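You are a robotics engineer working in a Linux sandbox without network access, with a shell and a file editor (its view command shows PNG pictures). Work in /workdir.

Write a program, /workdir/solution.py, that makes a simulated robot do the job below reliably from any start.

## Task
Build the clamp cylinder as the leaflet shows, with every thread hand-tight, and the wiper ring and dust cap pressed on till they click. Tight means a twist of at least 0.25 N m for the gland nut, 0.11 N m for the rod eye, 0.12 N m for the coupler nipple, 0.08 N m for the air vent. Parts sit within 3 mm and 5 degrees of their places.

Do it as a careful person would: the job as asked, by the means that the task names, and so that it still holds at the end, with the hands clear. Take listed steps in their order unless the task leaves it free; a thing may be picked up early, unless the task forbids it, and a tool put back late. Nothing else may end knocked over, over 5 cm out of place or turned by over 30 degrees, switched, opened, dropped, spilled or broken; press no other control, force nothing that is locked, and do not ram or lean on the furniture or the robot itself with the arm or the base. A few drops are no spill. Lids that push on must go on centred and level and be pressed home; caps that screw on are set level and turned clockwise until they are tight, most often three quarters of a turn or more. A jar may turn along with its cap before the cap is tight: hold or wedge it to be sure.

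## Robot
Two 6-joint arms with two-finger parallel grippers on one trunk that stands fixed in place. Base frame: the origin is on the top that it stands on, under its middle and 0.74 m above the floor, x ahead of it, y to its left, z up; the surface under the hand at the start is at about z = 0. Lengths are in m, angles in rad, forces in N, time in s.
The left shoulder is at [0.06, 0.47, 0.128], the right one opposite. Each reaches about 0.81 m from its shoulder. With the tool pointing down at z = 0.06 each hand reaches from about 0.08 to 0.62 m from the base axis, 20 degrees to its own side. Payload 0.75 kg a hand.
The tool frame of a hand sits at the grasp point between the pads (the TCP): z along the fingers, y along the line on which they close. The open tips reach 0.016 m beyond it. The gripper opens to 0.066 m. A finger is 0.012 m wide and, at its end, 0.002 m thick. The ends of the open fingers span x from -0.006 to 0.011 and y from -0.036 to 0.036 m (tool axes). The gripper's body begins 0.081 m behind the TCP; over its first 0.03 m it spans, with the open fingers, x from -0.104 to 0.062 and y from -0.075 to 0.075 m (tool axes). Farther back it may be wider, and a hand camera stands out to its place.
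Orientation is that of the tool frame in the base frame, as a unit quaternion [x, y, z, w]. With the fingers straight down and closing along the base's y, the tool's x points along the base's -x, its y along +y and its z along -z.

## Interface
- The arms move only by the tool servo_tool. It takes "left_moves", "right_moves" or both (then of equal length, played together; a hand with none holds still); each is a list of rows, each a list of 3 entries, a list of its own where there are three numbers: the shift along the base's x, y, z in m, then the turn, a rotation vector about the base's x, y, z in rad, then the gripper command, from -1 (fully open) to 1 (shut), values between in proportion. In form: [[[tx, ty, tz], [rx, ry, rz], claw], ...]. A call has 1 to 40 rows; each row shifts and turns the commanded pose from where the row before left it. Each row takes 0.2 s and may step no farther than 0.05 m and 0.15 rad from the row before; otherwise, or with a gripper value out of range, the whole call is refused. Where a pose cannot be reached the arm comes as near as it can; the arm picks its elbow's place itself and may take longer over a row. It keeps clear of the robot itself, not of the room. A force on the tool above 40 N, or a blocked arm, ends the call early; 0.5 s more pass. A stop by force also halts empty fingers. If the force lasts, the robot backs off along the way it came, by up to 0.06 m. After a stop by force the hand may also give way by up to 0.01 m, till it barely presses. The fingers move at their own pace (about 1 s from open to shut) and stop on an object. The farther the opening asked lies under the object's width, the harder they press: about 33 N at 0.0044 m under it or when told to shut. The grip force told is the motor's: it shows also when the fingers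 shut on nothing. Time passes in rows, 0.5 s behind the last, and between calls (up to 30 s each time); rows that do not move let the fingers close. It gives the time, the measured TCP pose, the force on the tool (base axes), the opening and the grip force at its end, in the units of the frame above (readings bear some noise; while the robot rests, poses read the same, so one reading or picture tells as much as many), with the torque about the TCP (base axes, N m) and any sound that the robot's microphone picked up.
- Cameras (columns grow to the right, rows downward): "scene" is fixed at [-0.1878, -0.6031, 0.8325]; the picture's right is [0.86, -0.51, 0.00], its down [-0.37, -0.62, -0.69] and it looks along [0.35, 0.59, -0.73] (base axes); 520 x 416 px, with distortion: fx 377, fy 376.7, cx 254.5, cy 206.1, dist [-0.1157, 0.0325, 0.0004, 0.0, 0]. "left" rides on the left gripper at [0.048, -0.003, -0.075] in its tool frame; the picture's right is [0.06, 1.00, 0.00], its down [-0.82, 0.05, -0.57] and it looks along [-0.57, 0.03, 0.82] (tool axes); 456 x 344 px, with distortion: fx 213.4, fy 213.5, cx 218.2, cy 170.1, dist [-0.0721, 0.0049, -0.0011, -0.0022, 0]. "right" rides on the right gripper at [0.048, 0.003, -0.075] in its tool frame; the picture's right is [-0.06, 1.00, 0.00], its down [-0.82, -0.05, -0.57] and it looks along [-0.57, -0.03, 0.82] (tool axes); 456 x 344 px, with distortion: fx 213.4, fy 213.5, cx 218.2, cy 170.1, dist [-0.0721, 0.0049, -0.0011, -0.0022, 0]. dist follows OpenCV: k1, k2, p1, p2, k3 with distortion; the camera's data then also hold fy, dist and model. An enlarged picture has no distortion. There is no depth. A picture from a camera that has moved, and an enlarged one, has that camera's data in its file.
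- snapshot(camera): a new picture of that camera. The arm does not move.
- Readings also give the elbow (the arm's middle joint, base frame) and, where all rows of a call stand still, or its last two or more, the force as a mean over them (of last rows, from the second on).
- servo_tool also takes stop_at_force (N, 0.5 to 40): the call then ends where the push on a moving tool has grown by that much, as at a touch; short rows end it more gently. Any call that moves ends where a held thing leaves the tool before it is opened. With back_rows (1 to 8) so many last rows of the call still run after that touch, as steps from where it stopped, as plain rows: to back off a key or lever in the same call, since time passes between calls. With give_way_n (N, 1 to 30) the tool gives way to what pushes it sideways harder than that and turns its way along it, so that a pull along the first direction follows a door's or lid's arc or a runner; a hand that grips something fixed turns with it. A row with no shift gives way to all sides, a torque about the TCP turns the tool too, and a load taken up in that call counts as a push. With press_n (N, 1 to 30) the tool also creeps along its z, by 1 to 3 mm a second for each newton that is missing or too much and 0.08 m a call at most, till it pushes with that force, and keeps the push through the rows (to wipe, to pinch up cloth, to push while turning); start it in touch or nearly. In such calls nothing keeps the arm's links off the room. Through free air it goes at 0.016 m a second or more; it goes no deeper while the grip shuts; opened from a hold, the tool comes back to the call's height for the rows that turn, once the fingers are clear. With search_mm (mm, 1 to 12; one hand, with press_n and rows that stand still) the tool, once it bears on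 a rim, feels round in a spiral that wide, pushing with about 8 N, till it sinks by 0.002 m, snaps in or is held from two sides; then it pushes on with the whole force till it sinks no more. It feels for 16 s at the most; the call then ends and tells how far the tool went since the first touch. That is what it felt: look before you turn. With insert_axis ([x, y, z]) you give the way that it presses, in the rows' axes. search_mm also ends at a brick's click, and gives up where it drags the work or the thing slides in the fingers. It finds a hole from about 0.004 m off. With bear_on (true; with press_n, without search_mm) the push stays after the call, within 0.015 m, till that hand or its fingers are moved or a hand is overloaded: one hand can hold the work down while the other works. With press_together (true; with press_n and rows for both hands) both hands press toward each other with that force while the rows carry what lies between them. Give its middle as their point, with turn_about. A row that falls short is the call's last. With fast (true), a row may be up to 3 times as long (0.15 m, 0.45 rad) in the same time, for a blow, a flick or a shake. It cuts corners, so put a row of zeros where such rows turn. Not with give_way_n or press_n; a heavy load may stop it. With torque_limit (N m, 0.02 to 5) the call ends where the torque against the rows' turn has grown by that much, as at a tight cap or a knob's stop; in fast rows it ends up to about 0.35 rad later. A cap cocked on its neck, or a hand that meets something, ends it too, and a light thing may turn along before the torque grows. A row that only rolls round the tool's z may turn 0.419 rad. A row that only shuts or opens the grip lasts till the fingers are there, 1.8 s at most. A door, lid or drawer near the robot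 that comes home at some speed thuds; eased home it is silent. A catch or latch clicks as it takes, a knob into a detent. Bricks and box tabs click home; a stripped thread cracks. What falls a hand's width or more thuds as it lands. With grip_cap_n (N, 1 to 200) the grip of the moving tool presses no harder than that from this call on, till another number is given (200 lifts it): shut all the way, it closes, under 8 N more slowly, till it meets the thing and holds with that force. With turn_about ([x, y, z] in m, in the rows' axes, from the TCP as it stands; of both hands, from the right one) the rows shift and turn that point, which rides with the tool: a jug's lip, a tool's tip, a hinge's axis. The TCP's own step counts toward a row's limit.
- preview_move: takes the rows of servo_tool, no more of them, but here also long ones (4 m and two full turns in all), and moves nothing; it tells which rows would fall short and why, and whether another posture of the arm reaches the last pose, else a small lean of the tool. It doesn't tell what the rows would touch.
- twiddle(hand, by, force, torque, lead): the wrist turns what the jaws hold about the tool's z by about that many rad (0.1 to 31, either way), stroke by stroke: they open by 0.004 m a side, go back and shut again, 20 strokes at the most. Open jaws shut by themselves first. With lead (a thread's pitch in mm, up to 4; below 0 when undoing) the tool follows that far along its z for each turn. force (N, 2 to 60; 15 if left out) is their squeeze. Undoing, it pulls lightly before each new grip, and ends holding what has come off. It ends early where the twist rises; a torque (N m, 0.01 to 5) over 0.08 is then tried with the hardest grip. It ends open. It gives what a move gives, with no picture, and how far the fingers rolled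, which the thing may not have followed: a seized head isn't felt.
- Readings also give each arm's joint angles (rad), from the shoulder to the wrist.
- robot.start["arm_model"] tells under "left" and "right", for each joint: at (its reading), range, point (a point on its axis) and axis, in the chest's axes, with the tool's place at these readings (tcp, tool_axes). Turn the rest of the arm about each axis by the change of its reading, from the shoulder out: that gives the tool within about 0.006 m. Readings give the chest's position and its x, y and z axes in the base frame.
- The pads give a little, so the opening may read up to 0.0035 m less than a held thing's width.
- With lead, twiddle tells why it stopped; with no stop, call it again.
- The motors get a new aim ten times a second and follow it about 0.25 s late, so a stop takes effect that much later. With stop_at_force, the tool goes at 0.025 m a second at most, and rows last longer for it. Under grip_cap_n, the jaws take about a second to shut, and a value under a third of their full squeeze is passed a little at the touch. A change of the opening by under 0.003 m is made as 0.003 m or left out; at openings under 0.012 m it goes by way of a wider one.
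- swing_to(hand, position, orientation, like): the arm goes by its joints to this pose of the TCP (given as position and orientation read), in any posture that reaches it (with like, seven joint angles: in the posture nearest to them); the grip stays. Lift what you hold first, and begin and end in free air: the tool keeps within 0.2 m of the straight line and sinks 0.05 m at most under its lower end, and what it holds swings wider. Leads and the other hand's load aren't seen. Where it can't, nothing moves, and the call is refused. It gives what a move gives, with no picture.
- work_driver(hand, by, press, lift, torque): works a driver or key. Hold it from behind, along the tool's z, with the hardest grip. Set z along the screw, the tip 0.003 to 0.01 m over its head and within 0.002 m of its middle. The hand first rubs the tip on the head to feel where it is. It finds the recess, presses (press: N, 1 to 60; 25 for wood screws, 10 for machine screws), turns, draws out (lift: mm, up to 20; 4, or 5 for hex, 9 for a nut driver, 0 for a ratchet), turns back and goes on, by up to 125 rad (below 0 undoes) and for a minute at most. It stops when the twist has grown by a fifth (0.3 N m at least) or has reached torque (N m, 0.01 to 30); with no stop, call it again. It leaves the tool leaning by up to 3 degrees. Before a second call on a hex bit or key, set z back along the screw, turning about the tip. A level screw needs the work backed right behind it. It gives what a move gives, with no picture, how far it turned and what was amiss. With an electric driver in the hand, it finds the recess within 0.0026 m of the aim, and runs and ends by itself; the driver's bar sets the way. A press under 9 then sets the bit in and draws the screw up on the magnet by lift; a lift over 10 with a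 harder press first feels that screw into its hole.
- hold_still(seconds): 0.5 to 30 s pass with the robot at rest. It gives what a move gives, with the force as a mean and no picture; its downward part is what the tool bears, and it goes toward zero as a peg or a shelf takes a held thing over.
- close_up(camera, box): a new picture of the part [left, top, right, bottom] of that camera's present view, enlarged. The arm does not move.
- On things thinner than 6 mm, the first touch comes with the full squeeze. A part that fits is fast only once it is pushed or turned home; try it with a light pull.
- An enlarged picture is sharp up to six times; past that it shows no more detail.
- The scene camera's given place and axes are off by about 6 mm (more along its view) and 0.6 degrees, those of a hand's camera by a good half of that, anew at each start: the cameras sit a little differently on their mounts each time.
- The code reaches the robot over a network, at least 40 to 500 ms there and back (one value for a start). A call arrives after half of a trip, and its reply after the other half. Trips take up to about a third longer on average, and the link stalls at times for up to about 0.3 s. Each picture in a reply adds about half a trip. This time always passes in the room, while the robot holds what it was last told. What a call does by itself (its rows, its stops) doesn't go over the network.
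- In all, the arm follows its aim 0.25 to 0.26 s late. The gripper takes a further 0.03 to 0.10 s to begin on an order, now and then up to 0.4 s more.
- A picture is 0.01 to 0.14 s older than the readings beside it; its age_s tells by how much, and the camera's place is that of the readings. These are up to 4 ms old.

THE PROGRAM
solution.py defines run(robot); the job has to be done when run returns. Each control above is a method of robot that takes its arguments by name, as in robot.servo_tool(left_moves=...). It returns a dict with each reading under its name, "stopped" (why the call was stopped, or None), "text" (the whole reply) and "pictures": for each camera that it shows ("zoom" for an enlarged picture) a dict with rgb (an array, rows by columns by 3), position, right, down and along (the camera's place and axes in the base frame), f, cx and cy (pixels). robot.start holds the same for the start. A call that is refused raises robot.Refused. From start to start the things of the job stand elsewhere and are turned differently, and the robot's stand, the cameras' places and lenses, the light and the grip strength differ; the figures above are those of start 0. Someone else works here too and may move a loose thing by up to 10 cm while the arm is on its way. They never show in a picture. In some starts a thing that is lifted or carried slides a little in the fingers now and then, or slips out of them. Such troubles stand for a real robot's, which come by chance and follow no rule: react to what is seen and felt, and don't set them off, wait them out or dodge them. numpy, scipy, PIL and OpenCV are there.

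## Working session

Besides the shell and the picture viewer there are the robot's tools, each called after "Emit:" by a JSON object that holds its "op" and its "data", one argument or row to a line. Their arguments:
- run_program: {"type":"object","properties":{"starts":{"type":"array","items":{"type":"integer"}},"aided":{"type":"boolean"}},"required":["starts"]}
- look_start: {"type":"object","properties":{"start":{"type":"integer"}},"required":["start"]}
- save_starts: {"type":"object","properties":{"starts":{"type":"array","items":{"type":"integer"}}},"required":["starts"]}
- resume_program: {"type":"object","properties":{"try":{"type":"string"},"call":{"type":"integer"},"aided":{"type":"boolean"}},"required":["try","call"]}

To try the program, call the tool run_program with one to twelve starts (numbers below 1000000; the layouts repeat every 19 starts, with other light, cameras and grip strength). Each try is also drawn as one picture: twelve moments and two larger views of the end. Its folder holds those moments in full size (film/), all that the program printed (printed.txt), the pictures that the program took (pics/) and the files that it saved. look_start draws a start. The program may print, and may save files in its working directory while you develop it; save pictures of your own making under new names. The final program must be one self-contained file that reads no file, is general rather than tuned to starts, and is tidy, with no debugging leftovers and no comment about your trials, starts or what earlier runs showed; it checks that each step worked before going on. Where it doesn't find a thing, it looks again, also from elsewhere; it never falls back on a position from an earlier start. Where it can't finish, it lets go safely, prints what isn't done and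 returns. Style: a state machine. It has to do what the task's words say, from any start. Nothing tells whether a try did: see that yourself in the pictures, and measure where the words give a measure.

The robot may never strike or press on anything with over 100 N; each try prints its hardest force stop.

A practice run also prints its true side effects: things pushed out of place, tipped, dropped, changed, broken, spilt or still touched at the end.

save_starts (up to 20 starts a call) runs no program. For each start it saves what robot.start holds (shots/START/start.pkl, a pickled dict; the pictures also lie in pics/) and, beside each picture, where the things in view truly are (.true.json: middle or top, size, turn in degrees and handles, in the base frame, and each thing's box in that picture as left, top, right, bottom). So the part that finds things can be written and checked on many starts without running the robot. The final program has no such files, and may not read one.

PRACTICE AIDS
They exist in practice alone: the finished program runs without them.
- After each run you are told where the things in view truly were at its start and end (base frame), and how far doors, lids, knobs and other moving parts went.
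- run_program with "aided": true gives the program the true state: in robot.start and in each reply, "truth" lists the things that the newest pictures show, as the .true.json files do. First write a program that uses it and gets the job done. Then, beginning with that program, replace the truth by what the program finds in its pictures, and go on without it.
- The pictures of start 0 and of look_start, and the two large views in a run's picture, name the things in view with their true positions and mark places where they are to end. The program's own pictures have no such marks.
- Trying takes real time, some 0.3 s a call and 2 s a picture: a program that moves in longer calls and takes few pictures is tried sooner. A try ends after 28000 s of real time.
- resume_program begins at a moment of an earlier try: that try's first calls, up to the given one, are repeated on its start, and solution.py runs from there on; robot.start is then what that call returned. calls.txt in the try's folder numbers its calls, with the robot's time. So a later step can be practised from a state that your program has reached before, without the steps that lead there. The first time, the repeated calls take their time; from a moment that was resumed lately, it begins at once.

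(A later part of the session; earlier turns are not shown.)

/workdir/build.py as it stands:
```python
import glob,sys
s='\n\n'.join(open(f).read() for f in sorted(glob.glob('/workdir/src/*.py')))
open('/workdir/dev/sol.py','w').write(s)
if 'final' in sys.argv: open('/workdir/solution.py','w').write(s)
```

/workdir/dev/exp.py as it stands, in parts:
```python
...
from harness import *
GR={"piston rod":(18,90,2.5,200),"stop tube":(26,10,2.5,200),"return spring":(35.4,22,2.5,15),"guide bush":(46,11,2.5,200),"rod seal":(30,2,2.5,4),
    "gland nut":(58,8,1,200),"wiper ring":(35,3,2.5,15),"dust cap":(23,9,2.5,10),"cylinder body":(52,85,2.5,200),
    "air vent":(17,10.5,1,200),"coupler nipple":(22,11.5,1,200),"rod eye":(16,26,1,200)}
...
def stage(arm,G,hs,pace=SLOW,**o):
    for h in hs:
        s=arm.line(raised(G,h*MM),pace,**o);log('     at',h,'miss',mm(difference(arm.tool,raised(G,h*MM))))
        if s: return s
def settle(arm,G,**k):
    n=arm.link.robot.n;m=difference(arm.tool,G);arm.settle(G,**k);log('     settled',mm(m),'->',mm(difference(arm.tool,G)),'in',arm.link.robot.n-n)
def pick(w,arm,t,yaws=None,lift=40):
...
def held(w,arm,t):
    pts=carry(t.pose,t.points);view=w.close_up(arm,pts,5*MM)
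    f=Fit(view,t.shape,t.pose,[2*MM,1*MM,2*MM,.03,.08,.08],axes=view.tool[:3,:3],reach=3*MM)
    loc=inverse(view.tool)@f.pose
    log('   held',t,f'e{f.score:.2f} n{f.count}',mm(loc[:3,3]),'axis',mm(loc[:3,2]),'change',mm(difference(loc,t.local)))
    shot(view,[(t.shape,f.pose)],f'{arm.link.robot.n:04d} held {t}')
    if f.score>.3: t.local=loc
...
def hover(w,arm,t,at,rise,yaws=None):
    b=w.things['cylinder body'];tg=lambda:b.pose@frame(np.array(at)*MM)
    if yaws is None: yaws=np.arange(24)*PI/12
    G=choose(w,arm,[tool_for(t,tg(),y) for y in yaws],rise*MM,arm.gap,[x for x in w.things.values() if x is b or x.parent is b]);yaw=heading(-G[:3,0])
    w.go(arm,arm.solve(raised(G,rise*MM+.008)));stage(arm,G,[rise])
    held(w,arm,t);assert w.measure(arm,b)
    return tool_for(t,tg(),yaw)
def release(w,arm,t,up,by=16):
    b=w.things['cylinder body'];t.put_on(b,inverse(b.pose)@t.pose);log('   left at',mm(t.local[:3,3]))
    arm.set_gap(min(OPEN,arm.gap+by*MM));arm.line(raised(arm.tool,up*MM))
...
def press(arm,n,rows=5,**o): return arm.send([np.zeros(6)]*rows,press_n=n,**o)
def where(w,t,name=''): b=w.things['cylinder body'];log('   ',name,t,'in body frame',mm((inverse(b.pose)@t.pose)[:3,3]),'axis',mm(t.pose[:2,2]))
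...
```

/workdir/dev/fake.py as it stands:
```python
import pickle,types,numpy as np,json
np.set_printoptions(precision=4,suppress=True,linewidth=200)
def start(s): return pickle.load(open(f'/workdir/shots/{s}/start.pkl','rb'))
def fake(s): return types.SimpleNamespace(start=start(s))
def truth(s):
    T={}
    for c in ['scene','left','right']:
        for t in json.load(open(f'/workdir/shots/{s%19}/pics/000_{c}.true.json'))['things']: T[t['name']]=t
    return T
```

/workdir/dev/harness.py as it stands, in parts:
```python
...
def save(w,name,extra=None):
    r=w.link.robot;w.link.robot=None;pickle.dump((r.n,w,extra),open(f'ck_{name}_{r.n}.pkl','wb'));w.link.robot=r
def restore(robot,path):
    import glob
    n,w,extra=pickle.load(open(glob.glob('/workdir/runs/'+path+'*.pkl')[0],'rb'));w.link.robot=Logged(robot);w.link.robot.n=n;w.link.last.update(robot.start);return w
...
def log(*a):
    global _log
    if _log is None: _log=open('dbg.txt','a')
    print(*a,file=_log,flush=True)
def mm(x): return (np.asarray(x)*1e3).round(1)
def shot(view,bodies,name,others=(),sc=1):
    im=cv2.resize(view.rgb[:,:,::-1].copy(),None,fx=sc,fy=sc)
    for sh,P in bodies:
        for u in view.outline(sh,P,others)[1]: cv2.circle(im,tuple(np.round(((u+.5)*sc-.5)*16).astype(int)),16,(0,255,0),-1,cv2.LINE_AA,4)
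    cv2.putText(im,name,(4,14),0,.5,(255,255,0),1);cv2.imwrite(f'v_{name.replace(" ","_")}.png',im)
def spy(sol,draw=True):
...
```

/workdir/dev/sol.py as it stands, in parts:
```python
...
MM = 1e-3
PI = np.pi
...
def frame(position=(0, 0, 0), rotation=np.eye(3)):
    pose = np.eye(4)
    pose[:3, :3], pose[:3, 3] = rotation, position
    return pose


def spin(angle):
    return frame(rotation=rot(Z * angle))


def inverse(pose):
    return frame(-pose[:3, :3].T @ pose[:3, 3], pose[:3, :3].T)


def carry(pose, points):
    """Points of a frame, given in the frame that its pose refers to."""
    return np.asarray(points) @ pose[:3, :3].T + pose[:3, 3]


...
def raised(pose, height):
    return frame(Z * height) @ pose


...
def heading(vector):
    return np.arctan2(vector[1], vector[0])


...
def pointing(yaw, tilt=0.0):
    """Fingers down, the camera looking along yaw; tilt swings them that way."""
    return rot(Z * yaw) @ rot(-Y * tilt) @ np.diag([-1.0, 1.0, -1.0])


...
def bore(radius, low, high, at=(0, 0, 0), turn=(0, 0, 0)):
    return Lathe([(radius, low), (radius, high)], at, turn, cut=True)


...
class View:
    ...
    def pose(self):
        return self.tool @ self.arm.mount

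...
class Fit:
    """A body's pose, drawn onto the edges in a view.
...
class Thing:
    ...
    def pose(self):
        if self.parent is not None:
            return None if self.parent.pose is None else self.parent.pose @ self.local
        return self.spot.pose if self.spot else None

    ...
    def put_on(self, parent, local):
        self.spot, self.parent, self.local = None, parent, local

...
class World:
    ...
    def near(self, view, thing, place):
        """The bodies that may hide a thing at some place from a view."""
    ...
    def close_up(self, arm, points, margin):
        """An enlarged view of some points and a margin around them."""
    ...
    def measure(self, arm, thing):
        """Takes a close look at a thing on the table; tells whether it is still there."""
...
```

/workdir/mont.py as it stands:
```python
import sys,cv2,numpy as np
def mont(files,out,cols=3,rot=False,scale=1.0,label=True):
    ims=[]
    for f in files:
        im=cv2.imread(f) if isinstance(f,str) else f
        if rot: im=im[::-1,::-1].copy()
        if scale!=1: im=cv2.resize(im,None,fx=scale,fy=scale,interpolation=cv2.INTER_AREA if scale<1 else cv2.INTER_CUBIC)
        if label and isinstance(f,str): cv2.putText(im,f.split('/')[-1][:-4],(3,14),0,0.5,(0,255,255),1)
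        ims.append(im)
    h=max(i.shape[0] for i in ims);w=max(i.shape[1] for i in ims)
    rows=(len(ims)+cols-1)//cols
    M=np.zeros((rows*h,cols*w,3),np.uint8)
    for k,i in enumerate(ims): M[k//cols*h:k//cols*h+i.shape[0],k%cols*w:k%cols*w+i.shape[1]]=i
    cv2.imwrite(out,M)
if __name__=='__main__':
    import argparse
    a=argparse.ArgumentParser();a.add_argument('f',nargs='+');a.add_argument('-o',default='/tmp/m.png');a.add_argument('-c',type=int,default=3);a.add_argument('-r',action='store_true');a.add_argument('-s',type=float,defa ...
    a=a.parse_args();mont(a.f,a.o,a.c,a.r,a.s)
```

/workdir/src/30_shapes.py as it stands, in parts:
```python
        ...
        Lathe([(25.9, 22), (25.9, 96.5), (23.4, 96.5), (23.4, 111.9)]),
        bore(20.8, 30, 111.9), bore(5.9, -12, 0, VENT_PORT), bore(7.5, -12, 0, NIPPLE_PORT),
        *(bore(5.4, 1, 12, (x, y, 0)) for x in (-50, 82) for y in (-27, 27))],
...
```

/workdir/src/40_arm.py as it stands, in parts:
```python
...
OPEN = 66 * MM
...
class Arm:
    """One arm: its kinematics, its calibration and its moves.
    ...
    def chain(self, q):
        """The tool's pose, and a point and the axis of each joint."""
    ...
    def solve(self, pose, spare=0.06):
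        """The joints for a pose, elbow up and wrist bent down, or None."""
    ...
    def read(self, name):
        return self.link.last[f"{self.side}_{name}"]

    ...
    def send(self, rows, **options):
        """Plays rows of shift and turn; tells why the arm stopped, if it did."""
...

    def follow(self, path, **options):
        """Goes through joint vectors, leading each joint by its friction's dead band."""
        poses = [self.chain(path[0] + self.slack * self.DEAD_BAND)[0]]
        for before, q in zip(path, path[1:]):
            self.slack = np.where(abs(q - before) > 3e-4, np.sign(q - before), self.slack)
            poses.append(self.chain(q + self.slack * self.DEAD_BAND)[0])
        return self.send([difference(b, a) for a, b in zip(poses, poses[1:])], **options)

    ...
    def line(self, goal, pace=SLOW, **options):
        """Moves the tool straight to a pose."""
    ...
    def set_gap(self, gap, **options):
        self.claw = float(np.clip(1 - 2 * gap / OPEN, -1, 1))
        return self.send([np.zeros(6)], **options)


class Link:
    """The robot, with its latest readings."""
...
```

```bash
cd /workdir; python3 - <<'EOF'
import re
p='src/40_arm.py';s=open(p).read()
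s=s.replace('''    def follow(self, path, **options):
        """Goes through joint vectors, leading each joint by its friction's dead band."""
        poses = [self.chain(path[0] + self.slack * self.DEAD_BAND)[0]]
        for before, q in zip(path, path[1:]):
            self.slack = np.where(abs(q - before) > 3e-4, np.sign(q - before), self.slack)
            poses.append(self.chain(q + self.slack * self.DEAD_BAND)[0])
''','''    def command(self, q):
        """The commanded pose that holds the soft joints at q against weight and friction."""
        tool, points, axes = self.chain(q)
        hand, ahead = carry(tool, -0.11 * Z), np.cross(axes[1], Z)
        sag = np.zeros(6)
        sag[1] = (0.030 * (hand - points[1]) + 0.043 * (points[2] - points[1])) @ ahead
        sag[2] = 0.032 * (hand - points[2]) @ ahead
        return self.chain(q - sag + self.slack * self.DEAD_BAND)[0]

    def follow(self, path, **options):
        """Goes through joint vectors."""
        poses = [self.command(path[0])]
        for before, q in zip(path, path[1:]):
            self.slack = np.where(abs(q - before) > 3e-4, np.sign(q - before), self.slack)
            poses.append(self.command(q))
''')
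open(p,'w').write(s)
p='src/30_shapes.py';s=open(p).read()
s=s.replace("bore(20.8, 30, 111.9)","bore(20.8, 24.5, 111.9)")
open(p,'w').write(s)
EOF
python3 build.py; cd dev; python3 - <<'EOF'
from lab import *
import fake
a=Arm(Link(fake.fake(10)),'right');q=np.array([1.24,.59,.75,0,1.8,0]);print(a.solve(a.command(q),-1)-q-a.offsets)
EOF
cd ..; sed -i '/^def roll/,$d' dev/exp.py; cat >> dev/exp.py <<'EOF'
def roll(arm,to,lead=0,step=.3,**o):
    q=arm.q;a=to-q[5];n=int(abs(a)/step)+1;P=arm.tool
    return arm.follow([q]+[arm.solve(raised(P@spin(a*k/n),-lead*MM*a*k/n/2/PI),-1) for k in range(1,n+1)],**o)
def seat(w,arm,t,name='',sz=5):
    b=w.things['cylinder body'];view=w.close_up(arm,carry(t.pose,t.points),8*MM);o=w.near(view,t,t.middle)
    f=Fit(view,t.shape,t.pose,[2*MM,2*MM,sz*MM,.03,.03,.01 if t.turned else .3],o,reach=3*MM)
    loc=inverse(b.pose)@f.pose
    log('   SEAT',t,f'e{f.score:.2f} n{f.count}',mm(loc[:3,3]),'axis',mm(loc[:2,2]),'yaw',round(heading(loc[:3,0]),2))
    shot(view,[(t.shape,f.pose)],f'{arm.link.robot.n:04d} seat {t}',o)
    if f.score>.3: t.put_on(b,loc)
    return loc[2,3]
def on_axis(arm,point,q5,dx):
    """vertical tool pose with the grasp centre at point and the roll joint at q5"""
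    yaw=0.
    P=frame(point,pointing(0));w_=heading(point-arm.shoulder)
    for _ in range(2):
        R=pointing(w_+yaw);P=frame(point-R[:,0]*dx*MM,R);yaw+=arm.solve(P,-1)[5]-q5 if _==0 else 0
    return P
EOF
cat > solution.py <<'EOF'
import sys; sys.path.insert(0,'/workdir/dev')
from exp import *
def run(robot):
    spy(sol);w=restore(robot,'024_start10/ck_bushin');L,R=w.arms;T=w.things;b=T['cylinder body']
    GR['rod seal']=(30,2,2.5,200)
    t=T['rod seal'];pick(w,R,t)
    G=hover(w,R,t,(0,0,120),72);settle(R,raised(G,.067),ahead=.018,height=4*MM)
    stage(R,G,[52]);settle(R,raised(G,.051),ahead=.018,height=3*MM);save(w,'sealover',G)
    stage(R,G,[42,30,20,10,3],pace=3*MM);held(w,R,t);press(R,10,8);where(w,t);
    R.send([np.r_[0,0,-1*MM,0,0,0]]*8,stop_at_force=1);where(w,t)
    release(w,R,t,75,12);seat(w,R,t);save(w,'sealin')
    t=T['gland nut'];pick(w,R,t)
    yaw=heading(b.pose[:3,3]-R.shoulder)+2.7
    G=hover(w,R,t,(0,0,99),95,[yaw]);settle(R,raised(G,.09),ahead=.024,height=4*MM)
    stage(R,G,[45,25]);settle(R,raised(G,.02),ahead=.024);save(w,'nutover',G)
    stage(R,G,[12,6],pace=3*MM);where(w,t);save(w,'nuton',G)
    for k in range(5):
        for to in(-1.3,.1,1.5,2.9):
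            s=roll(R,to,2,torque_limit=.35);where(w,t)
            if s: break
        R.send([np.r_[0,0,1*MM,0,0,0]]*3) if k==0 else 0
        t.put_on(b,inverse(b.pose)@t.pose)
        R.set_gap(OPEN);z=seat(w,R,t)
        if s: break
        roll(R,-2.8,step=.4);P=on_axis(R,carry(b.pose,Z*(z+28*MM)),-2.8,1);settle(R,P,aside=MM,height=3*MM);R.set_gap(0);t.put_on(R,inverse(R.tool)@t.pose)
    R.line(raised(R.tool,.07));w.measure(R,b);seat(w,R,t);save(w,'nutin')
EOF
```

```text
[ 0.     -0.0246 -0.0093  0.     -0.      0.    ]
```

Emit:
{"op": "resume_program", "data": {
  "try": "024_start10",
  "call": 190
}}

```text
start 10: the program crashed; ended at 399 s after 53 calls; force stops 0; side effects: none; picture: runs/028_start10/film.png
truly, at the start (base frame, m): cylinder body middle [0.217, 0.006, 0.056], turned -89.0 degrees; piston rod middle [0.222, 0.146, 0.08], turned 176.0 degrees; stop tube middle [0.087, 0.164, 0.015], turned 129.0 degrees; return spring middle [0.172, 0.371, 0.027], turned 107.0 degrees; guide bush middle [0.299, -0.049, 0.011], turned 89.0 degrees; rod seal middle [0.121, -0.048, 0.004], turned 141.0 degrees; coupler nipple middle [0.096, -0.103, 0.011], turned 107.0 degrees; air vent middle [0.273, -0.387, 0.009], turned 112.0 degrees; dust cap middle [0.317, -0.176, 0.011], turned -98.0 degrees; gland nut middle [0.13, -0.338, 0.02], turned 80.0 degrees; wiper ring middle [0.226, -0.198, 0.006], turned 82.0 degrees; rod eye middle [0.233, -0.125, 0.011], turned -57.0 degrees; leaflet middle [0.453, 0.107, 0.133], turned -95.0 degrees; fitting holder middle [0.1, -0.225, 0.01], turned -90.0 degrees
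truly, at the end (base frame, m): cylinder body middle [0.217, 0.006, 0.056], turned -89.0 degrees; piston rod middle [0.217, 0.017, 0.104], turned 162.0 degrees; stop tube middle [0.217, 0.018, 0.059], turned 93.0 degrees; return spring middle [0.218, 0.018, 0.071], turned 78.0 degrees; guide bush middle [0.217, 0.018, 0.109], turned 102.0 degrees; rod seal middle [0.217, 0.018, 0.124], turned 96.0 degrees; coupler nipple middle [0.096, -0.103, 0.011], turned 107.0 degrees; air vent middle [0.273, -0.387, 0.009], turned 112.0 degrees; dust cap middle [0.317, -0.176, 0.011], turned -98.0 degrees; gland nut middle [0.217, 0.017, 0.124], turned -72.0 degrees; wiper ring middle [0.226, -0.198, 0.006], turned 82.0 degrees; rod eye middle [0.233, -0.125, 0.011], turned -57.0 degrees; leaflet middle [0.453, 0.107, 0.133], turned -95.0 degrees; fitting holder middle [0.1, -0.225, 0.01], turned -90.0 degrees
Traceback (most recent call last):
  File "solution.py", line 25, in run
    roll(R,-2.8,step=.4);P=on_axis(R,carry(b.pose,Z*(z+28*MM)),-2.8,1);settle(R,P,aside=MM,height=3*MM);R.set_gap(0);t.put_on(R,inverse(R.tool)@t.pose)
    ~~~~^^^^^^^^^^^^^^^^
  File "/workdir/dev/exp.py", line 67, in roll
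    return arm.follow([q]+[arm.solve(raised(P@spin(a*k/n),-lead*MM*a*k/n/2/PI),-1) for k in range(1,n+1)],**o)
           ~~~~~~~~~~^^^^^^^^^^^^^^^^^^^^^^^^^^^^^^^^^^^^^^^^^^^^^^^^^^^^^^^^^^^^^^^^^^^^^^^^^^^^^^^^^^^^^^^^^
  File "/workdir/dev/sol.py", line 496, in follow
    return self.send([difference(b, a) for a, b in zip(poses, poses[1:])], **options)
           ~~~~~~~~~^^^^^^^^^^^^^^^^^^^^^^^^^^^^^^^^^^^^^^^^^^^^^^^^^^^^^^^^^^^^^^^^^
  File "/workdir/dev/sol.py", line 475, in send
    reply = self.link.call("servo_tool", **{f"{self.side}_moves": moves}, **options)
  File "/workdir/dev/harness.py", line 58, in c
    r=c0(s,control,**a)
  File "/workdir/dev/sol.py", line 550, in call
    reply = getattr(self.robot, control)(**arguments)
  File "/workdir/dev/harness.py", line 14, in f
    r=getattr(s._r,name)(**a);s.n+=1;s.put(name,a,r);return r
Refused: row 3 steps farther than a row can; nothing moved
```

```bash
cd /workdir/runs/028_start10; cut -c1-200 dbg.txt; tail -5 printed.txt | cut -c1-200;python3 /workdir/mont.py v_*.png -c 5 -s 0.6 -o /tmp/a.png
```

```text
  choose room 14.0 q [ 1.4   0.4   1.74  0.05  1.01 -0.64]
   191 t321 servo r 15  [118.7 -49.1  75.8] F 0 1 2 Tz 0.07 roll -0.637 gap 50.3 0   
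   192 t322 servo r 2  [119.8 -51.9  63.5] F -1 0 2 Tz 0.08 roll -0.637 gap 50.3 0   
     at 45.0 miss [-0.9  0.9  1.   1.4 -3.4  4. ]
   zoom 193 rod seal q0.74 e0.86 n201 [118.8 -48.6   3.5] [-0.7  0.3 -0.5  2.4  3.   0.6]
   194 t324 servo r 5  [121.4 -54.   30.6] F -1 0 2 Tz -0.04 roll -0.637 gap 50.3 0   
     at 14 miss [ 0.6 -1.2 -1.1  1.8  1.1 -3.7]
   195 t325 servo r 2  [122.  -53.8  22.3] F 1 -0 2 Tz 0.04 roll -0.637 gap 50.3 0   
     at 5 miss [ 1.1 -1.  -0.3 -1.3 -1.1 -2. ]
   196 t326 servo r 1  [121.9 -52.8  18.3] F 1 2 2 Tz 0.07 roll -0.637 gap 50.3 0   
     at 0 miss [ 0.9 -0.   0.6 -1.9  1.5 -3.9]
     settled [ 0.9 -0.   0.6 -1.9  1.5 -3.9] -> [ 0.9 -0.   0.6 -1.9  1.5 -3.9] in 0
   197 t328 servo r 1 {'grip_cap_n': 200} [121.6 -52.4  18.3] F 1 -0 3 Tz -0.05 roll -0.641 gap 28.5 33   
   198 t330 servo r 6  [120.2 -54.2  53. ] F -0 -0 -3 Tz -0.01 roll -0.641 gap 28.5 33   
   held rod seal e0.66 n184 [ 2.3  0.4 19.6] axis [    6.8    -2.8 -1000. ] change [-0.3 -0.2  1.  -5.2 -8.4 -1.8]
  choose room 30.0 q [ 1.24  0.58  1.01  0.05  1.57 -0.02]
   200 t335 servo r 16  [218.5  16.3 219.7] F 5 13 4 Tz 0.08 roll -0.019 gap 28.5 33   
   201 t336 servo r 2  [218.4  15.9 212.1] F 4 12 3 Tz 0.07 roll -0.019 gap 28.5 33   
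     at 72 miss [-0.8  1.   0.7  0.3 -0.5 -1.8]
   held rod seal e0.64 n185 [ 2.1  0.4 20. ] axis [  13.6   -3.6 -999.9] change [-0.2  0.   0.4 -0.8 -6.8  0.6]
   zoom 203 cylinder body q0.82 e0.68 n245 [214.8   7.   57.1] [-0.   0.   0.5 -2.6  1.3  0.7]
   204 t338 servo r 1  [219.4  15.3 207. ] F 4 11 4 Tz -0.07 roll -0.024 gap 28.5 33   
     settled [-0.8  1.   5.3  7.1 -1.5 -1.8] -> [ 0.2  0.5  0.3  3.4 -0.8  1.1] in 1
   205 t339 servo r 2  [219.6  14.6 191.9] F 3 10 2 Tz 0.0 roll -0.024 gap 28.5 33   
     at 52 miss [ 0.6 -0.   0.2 -2.9 -1.   0.7]
     settled [ 0.6 -0.   1.2 -2.9 -1.   0.7] -> [ 0.6 -0.   1.2 -2.9 -1.   0.7] in 0
   206 t340 servo r 4  [219.3  14.  184.6] F 2 10 5 Tz -0.02 roll -0.024 gap 28.5 33   
     at 42 miss [ 0.4 -0.7  2.9  6.2  0.4 -0. ]
   207 t342 servo r 5  [219.   14.5 180.7] F 2 7 9 Tz 0.02 roll -0.023 gap 28.5 33   
     at 30 miss [ 0.3 -0.2 11.1 24.2 -6.9  0.1]
   208 t344 servo r 8  [219.4  14.6 163.1] F -0 1 10 Tz 0.05 roll -0.023 gap 28.5 33   
     at 20 miss [ 0.7  0.2  3.5  6.3 -7.1  1.5]
   209 t346 servo r 5  [218.6  15.5 147.3] F -1 -4 8 Tz 0.05 roll -0.017 gap 28.5 32   
     at 10 miss [-0.1  0.9 -2.4 -8.6  0.9 -3.5]
   210 t347 servo r 2  [219.   15.2 142.5] F 2 5 10 Tz -0.07 roll -0.019 gap 28.5 33   
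     at 3 miss [ 0.3  0.8 -0.2  0.4  4.3 -4.5]
   held rod seal e0.53 n189 [ 2.3  0.3 18.9] axis [  29.3    1.3 -999.6] change [  0.3  -0.1  -1.1   4.9 -15.7   1.3]
   212 t350 servo r 8 {'press_n': 10} [219.   15.2 138.4] F 1 7 10 Tz -0.06 roll -0.021 gap 28.5 33   
     rod seal in body frame [ -0.6   0.3 119.8] axis [ -5.9 -18.7]
   213 t351 servo r 8 {'stop_at_force': 1} [218.7  14.7 138.5] F -0 -2 -0 Tz -0.02 roll -0.021 gap 28.5 33 stopped in row 2 (right hand): the force on the tool changed by as much as was asked; the com
     rod seal in body frame [ -0.   -0.1 119.9] axis [ -3.9 -15.9]
   left at [ -0.   -0.1 119.9]
   214 t352 servo r 1  [218.3  11.8 141.1] F -3 -7 -1 Tz -0.01 roll -0.021 gap 40.6 0   
   215 t355 servo r 10  [218.1  12.1 214.7] F -4 -10 -4 Tz -0.07 roll -0.021 gap 40.6 0   
   SEAT rod seal e0.89 n138 [ -0.3  -0.  120.1] axis [  9.4 -10.9] yaw 2.11
  choose room 18.5 q [ 1.03 -0.44  2.75  0.05  0.85  0.03]
   217 t361 servo r 16  [ 129.5 -338.    77.2] F 0 3 0 Tz 0.02 roll 0.026 gap 65.9 0   
   218 t362 servo r 2  [ 126.5 -342.9   66.9] F 3 0 1 Tz 0.03 roll 0.038 gap 65.9 0   
     at 45.0 miss [-0.7 -1.5 -0.2  1.4 -1.7 -6.1]
   zoom 219 gland nut q0.80 e0.72 n404 [ 133.4 -338.6   21.3] [-0.1  1.1  1.8  1.1 -0.6 -0.2]
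   220 t364 servo r 4  [ 127.9 -342.4   36.3] F -1 1 1 Tz -0.02 roll 0.023 gap 65.9 0   
     at 14 miss [-0.2 -1.4 -0.3 -3.   1.3  7. ]
   221 t365 servo r 2  [ 128.5 -341.8   27.8] F 1 -1 2 Tz 0.08 roll 0.031 gap 65.9 0   
     at 5 miss [ 0.2 -0.5  0.1  1.2 -0.9 -0.9]
   222 t366 servo r 1  [ 129.2 -341.    23.3] F 1 0 2 Tz 0.09 roll 0.035 gap 65.9 0   
     at 0 miss [ 0.7  0.4  0.7  0.9 -0.8 -4.9]
     settled [ 0.7  0.4  0.7  0.9 -0.8 -4.9] -> [ 0.7  0.4  0.7  0.9 -0.8 -4.9] in 0
   223 t368 servo r 1 {'grip_cap_n': 200} [ 128.6 -341.8   22.4] F 3 2 0 Tz 0.05 roll 0.038 gap 57.7 34   
   224 t370 servo r 6  [ 126.9 -341.3   60.3] F 0 1 -6 Tz 0.06 roll 0.031 gap 57.7 32   
   held gland nut e0.68 n408 [ 1.   0.1 22.6] axis [    4.4     0.1 -1000. ] change [ 0.4 -0.2 -1.   0.7  0.8 -1. ]
  choose room 30.0 q [ 1.24  0.56  1.11  0.05  1.49 -2.68]
   226 t378 servo r 27  [218.4  12.6 227. ] F -2 -5 -5 Tz -0.07 roll -2.663 gap 57.7 33   
   227 t379 servo r 2  [218.4  14.  207.2] F 6 13 1 Tz -0.04 roll -2.681 gap 57.7 33   
     at 95 miss [  0.8   2.   -9.  -12.1   6.1   3.3]
   held gland nut e0.62 n405 [ 0.9  0.1 22.6] axis [    6.5     0.2 -1000. ] change [-0.1  0.   0.   0.1 -2.  -0.1]
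   zoom 229 cylinder body q0.87 e0.79 n329 [214.6   5.5  57. ] [ 0.1 -1.3  0.4 -0.2 -4.4  0.8]
   230 t382 servo r 1  [217.8  12.2 211.7] F 5 12 1 Tz 0.05 roll -2.681 gap 57.7 33   
     settled [  0.8   2.2  -4.1 -13.8   7.3   3.6] -> [ 0.3  0.4  0.4 -1.2  3.3  3.6] in 1
   231 t384 servo r 6  [217.3  10.6 165.5] F 5 12 -1 Tz 0.05 roll -2.674 gap 57.7 33   
     at 45 miss [ 0.2 -1.  -0.6 -0.9 -3.8 -1.8]
   232 t385 servo r 3  [216.6  10.9 148.5] F 3 6 -1 Tz 0.02 roll -2.674 gap 57.7 33   
     at 25 miss [-0.4 -0.7  2.3  2.1 -1.5 -1.2]
   233 t386 servo r 1  [216.6  11.2 142. ] F 2 6 -1 Tz -0.09 roll -2.677 gap 57.7 33   
     settled [-0.4 -0.7  7.3  2.1 -1.5 -1.2] -> [-0.4 -0.3  0.8  3.8 -2.   2.1] in 1
   234 t387 servo r 3  [217.2  11.9 140.3] F -1 -1 -1 Tz 0.05 roll -2.677 gap 57.7 34   
     at 12 miss [ 0.2  0.4  7.1  6.2 -2.6  1.4]
   235 t389 servo r 5  [217.5  11.1 128.1] F -1 0 2 Tz 0.01 roll -2.677 gap 57.7 33   
     at 6 miss [ 0.4 -0.3  0.9  3.3 -0.2 -0. ]
     gland nut in body frame [  0.3   0.4 105.9] axis [-0.2 -3.3]
   236 t391 servo r 5 {'torque_limit': 0.35} [217.1  12.2 127.7] F 2 6 8 Tz 0.15 roll -1.307 gap 57.7 33   
     gland nut in body frame [  0.4   0.  105.5] axis [ -0.1 -16.6]
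   237 t392 servo r 5 {'torque_limit': 0.35} [218.3  12.3 127.5] F 2 5 4 Tz 0.1 roll 0.094 gap 57.7 33   
     gland nut in body frame [  0.4   0.1 105.3] axis [-12.  -20.8]
   238 t394 servo r 5 {'torque_limit': 0.35} [218.6  11.  126.6] F 1 -3 -2 Tz 0.09 roll 1.503 gap 57.7 33   
     gland nut in body frame [  0.3   0.1 104.4] axis [-15.6 -17.3]
   239 t396 servo r 5 {'torque_limit': 0.35} [217.7  10.6 125.9] F -1 1 1 Tz 0.11 roll 2.906 gap 57.7 33   
     gland nut in body frame [  0.2   0.3 103.8] axis [-11.8 -11.7]
   240 t397 servo r 3  [217.7  10.6 125.9] F -3 -6 -4 Tz 0.11 roll 2.909 gap 57.7 33   
   241 t398 servo r 1  [217.6  10.3 125.9] F -1 -3 -1 Tz 0.07 roll 2.915 gap 65.9 0   
   SEAT gland nut e0.66 n292 [  1.    0.  104.4] axis [-2.2 -3.4] yaw -1.5
           ~~~~~~~~~~~~^^
Refused: row 3 steps farther than a row can; nothing moved
```

View /tmp/a.png

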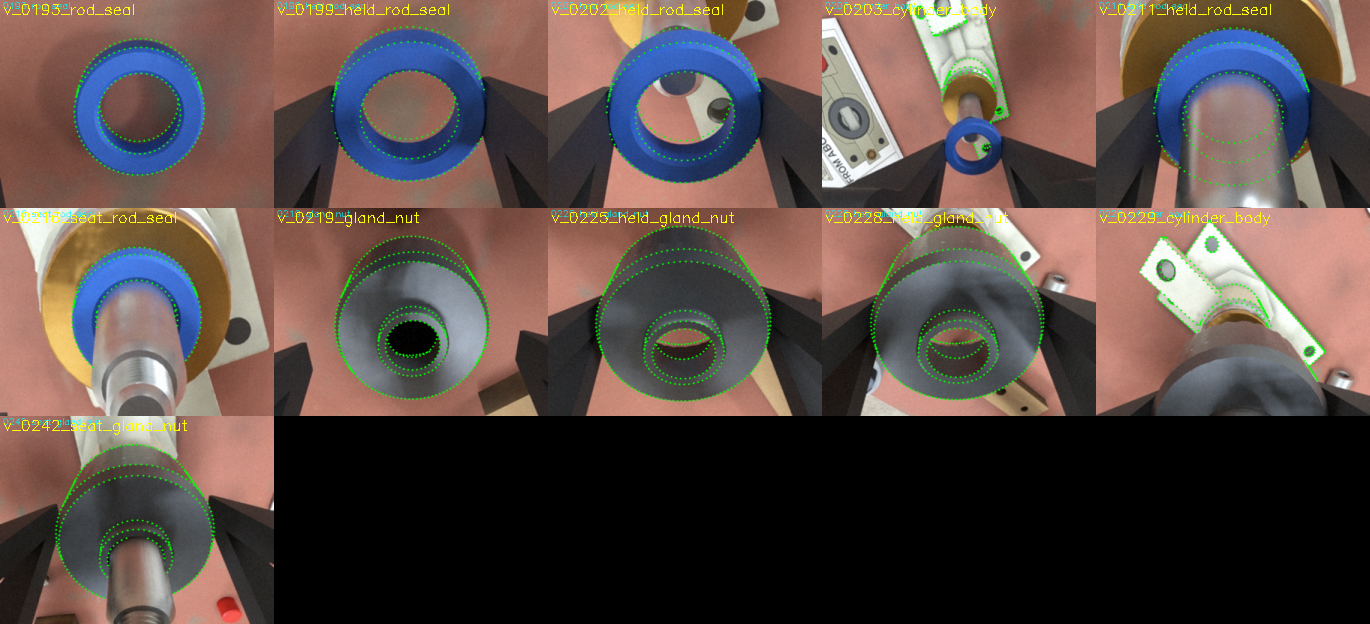

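```bash
cd /workdir; python3 - <<'EOF'
p='dev/exp.py';s=open(p).read()
a=s.index('def roll');b=s.index('def seat')
s=s[:a]+'''def roll(arm,to,lead=0,step=.14,**o):
    q=arm.q;a=to-q[5];n=int(abs(a)/step)+1
    e=arm.solve(raised(arm.tool,-lead*MM*a/2/PI),-1) if lead else q.copy();e[5]=to
    return arm.follow(list(np.linspace(q,e,n+1)),**o)
'''+s[b:]
open(p,'w').write(s)
EOF
cat > solution.py <<'EOF'
import sys; sys.path.insert(0,'/workdir/dev')
from exp import *
def run(robot):
    spy(sol);w=restore(robot,'028_start10/ck_nuton');L,R=w.arms;T=w.things;b=T['cylinder body']
    t=T['gland nut']
    for k in range(7):
        for to in(-1.3,.1,1.5,2.9):
            s=roll(R,to,2,torque_limit=.35)
            if s: break
        where(w,t)
        t.put_on(b,inverse(b.pose)@t.pose)
        R.set_gap(OPEN);z=seat(w,R,t)
        if s: break
        roll(R,-2.8,step=.4);P=on_axis(R,carry(b.pose,Z*(z+28*MM)),-2.8,1);settle(R,P,aside=MM,height=3*MM);R.set_gap(0);t.put_on(R,inverse(R.tool)@t.pose)
    save(w,'nuttight')
    R.line(raised(R.tool,.07));w.measure(R,b);seat(w,R,t);save(w,'nutin')
EOF
ls runs/028_start10/*.pkl
```

```text
runs/028_start10/ck_nuton_235.pkl
runs/028_start10/ck_nutover_233.pkl
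runs/028_start10/ck_sealin_216.pkl
runs/028_start10/ck_sealover_205.pkl
runs/028_start10/log.pkl
```

Emit:
{"op": "resume_program", "data": {
  "try": "028_start10",
  "call": 235
}}

```text
start 10: the program ran to its end; ended at 482 s after 49 calls; force stops 0; side effects: none; picture: runs/029_start10/film.png
truly, at the start (base frame, m): cylinder body middle [0.217, 0.006, 0.056], turned -89.0 degrees; piston rod middle [0.222, 0.146, 0.08], turned 176.0 degrees; stop tube middle [0.087, 0.164, 0.015], turned 129.0 degrees; return spring middle [0.172, 0.371, 0.027], turned 107.0 degrees; guide bush middle [0.299, -0.049, 0.011], turned 89.0 degrees; rod seal middle [0.121, -0.048, 0.004], turned 141.0 degrees; coupler nipple middle [0.096, -0.103, 0.011], turned 107.0 degrees; air vent middle [0.273, -0.387, 0.009], turned 112.0 degrees; dust cap middle [0.317, -0.176, 0.011], turned -98.0 degrees; gland nut middle [0.13, -0.338, 0.02], turned 80.0 degrees; wiper ring middle [0.226, -0.198, 0.006], turned 82.0 degrees; rod eye middle [0.233, -0.125, 0.011], turned -57.0 degrees; leaflet middle [0.453, 0.107, 0.133], turned -95.0 degrees; fitting holder middle [0.1, -0.225, 0.01], turned -90.0 degrees
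truly, at the end (base frame, m): cylinder body middle [0.217, 0.006, 0.056], turned -89.0 degrees; piston rod middle [0.217, 0.018, 0.104], turned 162.0 degrees; rod seal middle [0.217, 0.018, 0.124], turned 95.0 degrees; coupler nipple middle [0.096, -0.103, 0.011], turned 107.0 degrees; air vent middle [0.273, -0.387, 0.009], turned 112.0 degrees; dust cap middle [0.317, -0.176, 0.011], turned -98.0 degrees; gland nut middle [0.217, 0.018, 0.119], turned -118.0 degrees; wiper ring middle [0.226, -0.198, 0.006], turned 82.0 degrees; rod eye middle [0.233, -0.125, 0.011], turned -57.0 degrees; leaflet middle [0.453, 0.107, 0.133], turned -95.0 degrees; fitting holder middle [0.1, -0.225, 0.01], turned -90.0 degrees
```

```bash
cd /workdir/runs/029_start10; cut -c1-200 dbg.txt; tail -5 printed.txt | cut -c1-200
```

```text
   236 t392 servo r 10 {'torque_limit': 0.35} [217.3  12.1 127.6] F 2 6 7 Tz 0.14 roll -1.311 gap 57.7 33   
   237 t394 servo r 11 {'torque_limit': 0.35} [218.1  12.3 127.4] F -1 -0 -0 Tz 0.12 roll 0.106 gap 57.7 33   
   238 t397 servo r 10 {'torque_limit': 0.35} [218.6  11.3 126.6] F 3 6 5 Tz 0.13 roll 1.501 gap 57.7 33   
   239 t400 servo r 10 {'torque_limit': 0.35} [217.7  10.7 126.1] F 0 3 2 Tz 0.14 roll 2.896 gap 57.7 33   
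     gland nut in body frame [  0.1   0.2 104. ] axis [ -9.8 -11.1]
   240 t401 servo r 1  [217.5  10.3 126.3] F -0 -3 -1 Tz 0.06 roll 2.899 gap 65.9 0   
   SEAT gland nut e0.67 n289 [  1.1   0.1 104.3] axis [-1.9 -3.5] yaw -1.49
   242 t405 servo r 15  [218.5  11.2 127. ] F -0 -2 0 Tz -0.07 roll -2.786 gap 65.9 0   
   243 t406 servo r 1  [217.5  10.9 134.9] F -3 -8 -2 Tz -0.06 roll -2.798 gap 65.9 0   
   244 t407 servo r 1  [216.5  12.5 133.4] F -2 -6 -2 Tz -0.03 roll -2.803 gap 65.9 0   
   245 t408 servo r 1  [216.4  11.7 131.4] F 1 -1 2 Tz -0.02 roll -2.803 gap 65.9 0   
   246 t409 servo r 1  [217.2  11.2 130.9] F -2 -8 -2 Tz 0.05 roll -2.801 gap 65.9 0   
     settled [  1.1  -0.2  -4.8  17.7 -12.9 -12. ] -> [-0.1 -0.2 -1.1 -7.6  2.1  2. ] in 4
   247 t410 servo r 1  [217.6  11.2 130.9] F -3 -5 -1 Tz 0.1 roll -2.801 gap 56.6 33   
   248 t413 servo r 11 {'torque_limit': 0.35} [217.2  12.2 130.6] F -3 -7 -0 Tz 0.08 roll -1.307 gap 56.6 33   
   249 t416 servo r 11 {'torque_limit': 0.35} [218.3  12.8 130.4] F 2 4 6 Tz 0.12 roll 0.098 gap 56.6 33   
   250 t419 servo r 11 {'torque_limit': 0.35} [218.9  11.9 129.8] F 2 4 8 Tz 0.15 roll 1.499 gap 56.6 33   
   251 t422 servo r 11 {'torque_limit': 0.35} [218.   11.  129.4] F -2 -6 0 Tz 0.06 roll 2.899 gap 56.6 32   
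     gland nut in body frame [  0.6   0.3 102.8] axis [  3.  -14.8]
   252 t423 servo r 1  [218.5  12.8 129.5] F -0 -2 1 Tz 0.08 roll 2.902 gap 65.9 0   
   SEAT gland nut e0.70 n300 [  0.9   0.1 103.1] axis [-1.4 -5.9] yaw -0.91
   254 t428 servo r 15  [217.6  11.8 127.3] F -4 -5 -3 Tz -0.07 roll -2.786 gap 65.9 0   
   255 t428 servo r 1  [218.2  11.8 133.2] F -3 -8 -2 Tz -0.1 roll -2.805 gap 65.9 0   
   256 t429 servo r 1  [217.9  11.4 133.2] F -1 -5 0 Tz 0.0 roll -2.805 gap 65.9 0   
     settled [  0.3   0.4  -3.5  12.1   4.5 -17.2] -> [ 0.6 -0.   2.5  5.8 -3.7  5.4] in 2
   257 t431 servo r 1  [217.6  11.4 133. ] F -2 -8 -0 Tz -0.09 roll -2.805 gap 57.7 33   
   258 t434 servo r 11 {'torque_limit': 0.35} [217.6  11.9 132.6] F 3 4 5 Tz 0.15 roll -1.316 gap 57.7 33   
   259 t437 servo r 11 {'torque_limit': 0.35} [218.2  12.1 131.8] F 2 5 4 Tz 0.14 roll 0.093 gap 57.7 33   
   260 t440 servo r 11 {'torque_limit': 0.35} [218.8  11.4 130.6] F 3 4 6 Tz 0.11 roll 1.503 gap 57.7 33   
   261 t442 servo r 10 {'torque_limit': 0.35} [217.8  10.9 129.9] F -0 1 4 Tz 0.11 roll 2.904 gap 57.7 33   
     gland nut in body frame [  0.    0.4 100. ] axis [-10.1 -42.9]
   262 t444 servo r 1  [217.8  11.1 129.9] F 0 -2 -1 Tz 0.09 roll 2.911 gap 65.9 0   
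   SEAT gland nut e0.69 n302 [  0.8  -0.1 101.4] axis [-1.4 -6.5] yaw -0.34
   264 t448 servo r 15  [215.5  11.  127. ] F 0 -3 -1 Tz -0.07 roll -2.78 gap 65.9 0   
   265 t449 servo r 1  [217.6  11.  134.4] F -2 -8 -2 Tz -0.07 roll -2.808 gap 65.9 0   
   266 t450 servo r 1  [217.9  11.7 129.8] F -2 -4 -0 Tz -0.04 roll -2.808 gap 65.9 0   
     settled [ -1.8  -0.4  -2.   45.1   1.  -23.3] -> [ 0.6  0.3  0.7 -0.9  0.3  7.8] in 2
   267 t451 servo r 1  [217.6  11.5 129.8] F -1 -5 1 Tz 0.04 roll -2.808 gap 57.3 33   
   268 t454 servo r 11 {'torque_limit': 0.35} [217.5  12.2 129.4] F 2 2 4 Tz 0.1 roll -1.318 gap 57.3 32   
   269 t457 servo r 11 {'torque_limit': 0.35} [218.3  12.3 128.8] F 1 4 8 Tz 0.12 roll 0.108 gap 57.3 33   
   270 t460 servo r 10 {'torque_limit': 0.35} [218.3  11.6 128.4] F 2 1 4 Tz 0.15 roll 1.497 gap 57.3 33   
   271 t463 servo r 11 {'torque_limit': 0.35} [217.9  11.5 127.7] F 2 2 6 Tz 0.13 roll 2.901 gap 57.3 33   
     gland nut in body frame [ 0.1  0.3 99.5] axis [-13.6 -21.2]
   272 t464 servo r 1  [216.9  12.7 127.9] F -0 -2 0 Tz 0.07 roll 2.904 gap 65.9 0   
   SEAT gland nut e0.71 n302 [  0.8   0.2 100.2] axis [-1.  -5.6] yaw 0.23
   274 t468 servo r 15  [216.1  11.5 125.1] F -1 -4 -2 Tz -0.06 roll -2.784 gap 65.9 0   
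   275 t469 servo r 1  [216.7  11.1 132. ] F -3 -8 -2 Tz -0.06 roll -2.805 gap 65.9 0   
   276 t470 servo r 1  [217.4  11.1 128.4] F -2 -7 -0 Tz 0.0 roll -2.805 gap 65.9 0   
     settled [ -1.3   0.2  -2.7  19.    1.  -16. ] -> [ 0.1 -0.3  0.6  0.8 -2.5  6.4] in 2
   277 t471 servo r 1  [217.3  11.3 128. ] F 1 -2 2 Tz -0.03 roll -2.805 gap 57.7 32   
   278 t474 servo r 11 {'torque_limit': 0.35} [217.3  12.5 127.8] F 1 1 4 Tz 0.14 roll -1.311 gap 57.7 33   
   279 t477 servo r 11 {'torque_limit': 0.35} [218.3  14.5 127. ] F -2 1 -1 Tz -0.38 roll -0.154 gap 57.3 32 stopped in row 11 (right hand): the torque grew by the amount asked; the commanded pose is 
     gland nut in body frame [-2.3 -0.1 99.2] axis [ -3.  -13.2]
   280 t478 servo r 1  [218.3  14.1 126.1] F 2 6 1 Tz -0.07 roll -0.169 gap 65.9 0   
   SEAT gland nut e0.71 n304 [-0.4  0.1 99.8] axis [0.7 1. ] yaw -2.42
   282 t481 servo r 9  [217.8  12.1 196.5] F -4 -9 -3 Tz 0.0 roll -0.173 gap 65.9 0   
   zoom 283 cylinder body q0.89 e0.81 n127 [214.9   7.   57.1] [-0.   0.1  0.5 -4.2  1.3  0.5]
   SEAT gland nut e0.77 n351 [-0.6 -0.  99.4] axis [ 2.7 -0.3] yaw -2.42
```

```bash
cd /workdir; cat > solution.py <<'EOF'
import sys; sys.path.insert(0,'/workdir/dev')
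from exp import *
def run(robot):
    spy(sol);w=restore(robot,'029_start10/ck_nuttight');L,R=w.arms;T=w.things;b=T['cylinder body'];R.claw=1;R.slack[5]=1
    roll(R,-.7)
    for k in range(26):
        q=R.q;R.follow([q,q+[0,0,0,0,0,.04]])
    R.set_gap(OPEN);seat(w,R,T['gland nut'])
EOF
```

```text
(no output)
```

Emit:
{"op": "resume_program", "data": {
  "try": "029_start10",
  "call": 278
}}

```text
start 10: the program ran to its end; ended at 501 s after 29 calls; force stops 0; side effects: none; picture: runs/030_start10/film.png
truly, at the start (base frame, m): cylinder body middle [0.217, 0.006, 0.056], turned -89.0 degrees; piston rod middle [0.222, 0.146, 0.08], turned 176.0 degrees; stop tube middle [0.087, 0.164, 0.015], turned 129.0 degrees; return spring middle [0.172, 0.371, 0.027], turned 107.0 degrees; guide bush middle [0.299, -0.049, 0.011], turned 89.0 degrees; rod seal middle [0.121, -0.048, 0.004], turned 141.0 degrees; coupler nipple middle [0.096, -0.103, 0.011], turned 107.0 degrees; air vent middle [0.273, -0.387, 0.009], turned 112.0 degrees; dust cap middle [0.317, -0.176, 0.011], turned -98.0 degrees; gland nut middle [0.13, -0.338, 0.02], turned 80.0 degrees; wiper ring middle [0.226, -0.198, 0.006], turned 82.0 degrees; rod eye middle [0.233, -0.125, 0.011], turned -57.0 degrees; leaflet middle [0.453, 0.107, 0.133], turned -95.0 degrees; fitting holder middle [0.1, -0.225, 0.01], turned -90.0 degrees
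truly, at the end (base frame, m): cylinder body middle [0.216, 0.007, 0.056], turned -91.0 degrees; piston rod middle [0.217, 0.019, 0.104], turned 160.0 degrees; coupler nipple middle [0.096, -0.103, 0.011], turned 107.0 degrees; air vent middle [0.273, -0.387, 0.009], turned 112.0 degrees; dust cap middle [0.317, -0.176, 0.011], turned -98.0 degrees; gland nut middle [0.216, 0.019, 0.119], turned -127.0 degrees; wiper ring middle [0.226, -0.198, 0.006], turned 82.0 degrees; rod eye middle [0.233, -0.125, 0.011], turned -57.0 degrees; leaflet middle [0.453, 0.107, 0.133], turned -95.0 degrees; fitting holder middle [0.1, -0.225, 0.01], turned -90.0 degrees
```

```bash
cd /workdir/runs/030_start10; cut -c1-200 dbg.txt; tail -5 printed.txt | cut -c1-200
```

```text
   282 t476 servo r 5  [217.6  12.8 127.6] F 0 -2 0 Tz 0.12 roll -0.7 gap 57.7 33   
   283 t477 servo r 1  [217.7  12.8 127.6] F 1 4 8 Tz 0.13 roll -0.665 gap 57.7 33   
   284 t478 servo r 1  [217.7  12.8 127.6] F -2 -6 -0 Tz 0.12 roll -0.623 gap 57.7 33   
   285 t479 servo r 1  [217.8  12.8 127.6] F -1 -0 1 Tz 0.11 roll -0.576 gap 57.7 33   
   286 t480 servo r 1  [217.8  12.8 127.6] F 1 2 5 Tz 0.11 roll -0.539 gap 57.7 33   
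   287 t481 servo r 1  [217.8  12.8 127.5] F -3 -7 -0 Tz 0.11 roll -0.501 gap 57.7 33   
   288 t482 servo r 1  [217.9  12.8 127.5] F 0 2 3 Tz 0.13 roll -0.461 gap 57.7 33   
   289 t482 servo r 1  [217.9  12.8 127.5] F -2 -6 1 Tz 0.1 roll -0.424 gap 57.7 33   
   290 t483 servo r 1  [217.9  12.8 127.5] F -1 -5 -1 Tz 0.14 roll -0.382 gap 57.7 33   
   291 t484 servo r 1  [217.9  12.8 127.5] F -2 -5 1 Tz 0.18 roll -0.344 gap 57.7 33   
   292 t485 servo r 1  [218.   12.8 127.5] F -1 -5 -1 Tz 0.34 roll -0.312 gap 57.7 33   
   293 t486 servo r 1  [218.   12.8 127.5] F -1 -5 -1 Tz 0.55 roll -0.274 gap 57.7 33   
   294 t487 servo r 1  [218.1  13.  127.5] F 0 -4 -0 Tz 0.7 roll -0.241 gap 57.7 33   
   295 t488 servo r 1  [218.1  13.1 127.5] F -1 -6 -1 Tz 0.68 roll -0.201 gap 57.7 33   
   296 t489 servo r 1  [218.3  13.9 127.6] F 1 -1 1 Tz 0.63 roll -0.159 gap 57.7 33   
   297 t490 servo r 1  [218.5  14.1 127.6] F 2 -1 -0 Tz 0.56 roll -0.112 gap 57.7 33   
   298 t491 servo r 1  [218.6  14.4 127.5] F 1 -0 0 Tz 0.46 roll -0.075 gap 57.3 32   
   299 t492 servo r 1  [218.8  14.4 127.5] F 2 4 1 Tz 0.29 roll -0.03 gap 57.3 32   
   300 t493 servo r 1  [219.   14.8 127.6] F 2 5 5 Tz 0.21 roll 0.01 gap 56.9 31   
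   301 t494 servo r 1  [219.   14.7 127.5] F 2 2 1 Tz 0.82 roll 0.038 gap 56.9 30   
   302 t494 servo r 1  [219.   14.3 127.5] F -0 -5 -0 Tz 0.87 roll 0.073 gap 56.9 31   
   303 t495 servo r 1  [219.1  14.3 127.5] F 5 5 6 Tz 1.09 roll 0.101 gap 56.9 30   
   304 t496 servo r 1  [219.   13.5 127.3] F 3 1 3 Tz 1.0 roll 0.145 gap 56.9 31   
   305 t497 servo r 1  [218.5  12.8 127.3] F 3 4 7 Tz 1.05 roll 0.185 gap 57.3 32   
   306 t498 servo r 1  [217.7  12.4 127.4] F 2 1 5 Tz 1.01 roll 0.225 gap 57.3 33   
   307 t499 servo r 1  [216.9  11.3 127.3] F -1 -7 1 Tz 0.83 roll 0.279 gap 57.7 33   
   308 t500 servo r 1  [216.4  11.4 127.2] F 1 -0 5 Tz 0.92 roll 0.312 gap 57.7 33   
   309 t501 servo r 1  [216.6  11.8 127.2] F -1 -3 -1 Tz 0.08 roll 0.342 gap 65.9 0   
   SEAT gland nut e0.72 n294 [-1.4 -0.  99.7] axis [0.5 0.3] yaw -2.42
```

```bash
cd /workdir; ls runs/029_start10/*.pkl; cat > solution.py <<'EOF'
import sys; sys.path.insert(0,'/workdir/dev')
from exp import *
def run(robot):
    spy(sol);w=restore(robot,'029_start10/ck_nutin');L,R=w.arms;T=w.things;b=T['cylinder body']
    GR['wiper ring']=(35,4,2.5,200)
    t=T['wiper ring'];pick(w,R,t)
    G=hover(w,R,t,(0,0,132.4),60);settle(R,raised(G,.055),ahead=.02,height=4*MM)
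    stage(R,G,[40]);settle(R,raised(G,.038),ahead=.02,height=3*MM);save(w,'wiperover',G)
    stage(R,G,[30,20,10],pace=3*MM);held(w,R,t);where(w,t)
    for n in(5,10,15,20,26): press(R,n,6);where(w,t)
    R.send([np.r_[0,0,-1*MM,0,0,0]]*8,stop_at_force=1);where(w,t);held(w,R,t);where(w,t)
    release(w,R,t,20,12);seat(w,R,t);save(w,'wiperin')
    P=on_axis(R,carry(b.pose,Z*.166),0,1);R.line(P);settle(R,P);R.set_gap(0)
    for k in range(5): roll(R,R.q[5]+.1,step=.05)
    roll(R,2.5)
    for k in range(3): roll(R,R.q[5]-.1,step=.05)
    for k in range(4): R.send([np.r_[0,0,3*MM,0,0,0]]*2)
    R.set_gap(40*MM);R.line(raised(R.tool,.06));seat(w,R,t);seat(w,R,T['piston rod'])
EOF
```

```text
runs/029_start10/ck_nutin_284.pkl
runs/029_start10/ck_nuttight_281.pkl
runs/029_start10/log.pkl
```

Emit:
{"op": "resume_program", "data": {
  "try": "029_start10",
  "call": 284
}}

```text
start 10: the program crashed; ended at 562 s after 61 calls; force stops 0; side effects: none; picture: runs/031_start10/film.png
truly, at the start (base frame, m): cylinder body middle [0.217, 0.006, 0.056], turned -89.0 degrees; piston rod middle [0.222, 0.146, 0.08], turned 176.0 degrees; stop tube middle [0.087, 0.164, 0.015], turned 129.0 degrees; return spring middle [0.172, 0.371, 0.027], turned 107.0 degrees; guide bush middle [0.299, -0.049, 0.011], turned 89.0 degrees; rod seal middle [0.121, -0.048, 0.004], turned 141.0 degrees; coupler nipple middle [0.096, -0.103, 0.011], turned 107.0 degrees; air vent middle [0.273, -0.387, 0.009], turned 112.0 degrees; dust cap middle [0.317, -0.176, 0.011], turned -98.0 degrees; gland nut middle [0.13, -0.338, 0.02], turned 80.0 degrees; wiper ring middle [0.226, -0.198, 0.006], turned 82.0 degrees; rod eye middle [0.233, -0.125, 0.011], turned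 -57.0 degrees; leaflet middle [0.453, 0.107, 0.133], turned -95.0 degrees; fitting holder middle [0.1, -0.225, 0.01], turned -90.0 degrees
truly, at the end (base frame, m): cylinder body middle [0.217, 0.006, 0.056], turned -89.0 degrees; piston rod middle [0.217, 0.018, 0.104], turned 64.0 degrees; coupler nipple middle [0.096, -0.103, 0.011], turned 107.0 degrees; air vent middle [0.273, -0.387, 0.009], turned 112.0 degrees; dust cap middle [0.317, -0.176, 0.011], turned -98.0 degrees; gland nut middle [0.217, 0.018, 0.119], turned -118.0 degrees; wiper ring middle [0.217, 0.018, 0.139], turned 86.0 degrees; rod eye middle [0.233, -0.125, 0.011], turned -57.0 degrees; leaflet middle [0.453, 0.107, 0.133], turned -95.0 degrees; fitting holder middle [0.1, -0.225, 0.01], turned -90.0 degrees
Traceback (most recent call last):
  File "solution.py", line 18, in run
    R.set_gap(40*MM);R.line(raised(R.tool,.06));seat(w,R,t);seat(w,R,T['piston rod'])
                     ~~~~~~^^^^^^^^^^^^^^^^^^^^
  File "/workdir/dev/sol.py", line 519, in line
    raise Trouble(f"out of the {self.side} arm's reach")
sol.Trouble: out of the right arm's reach
```

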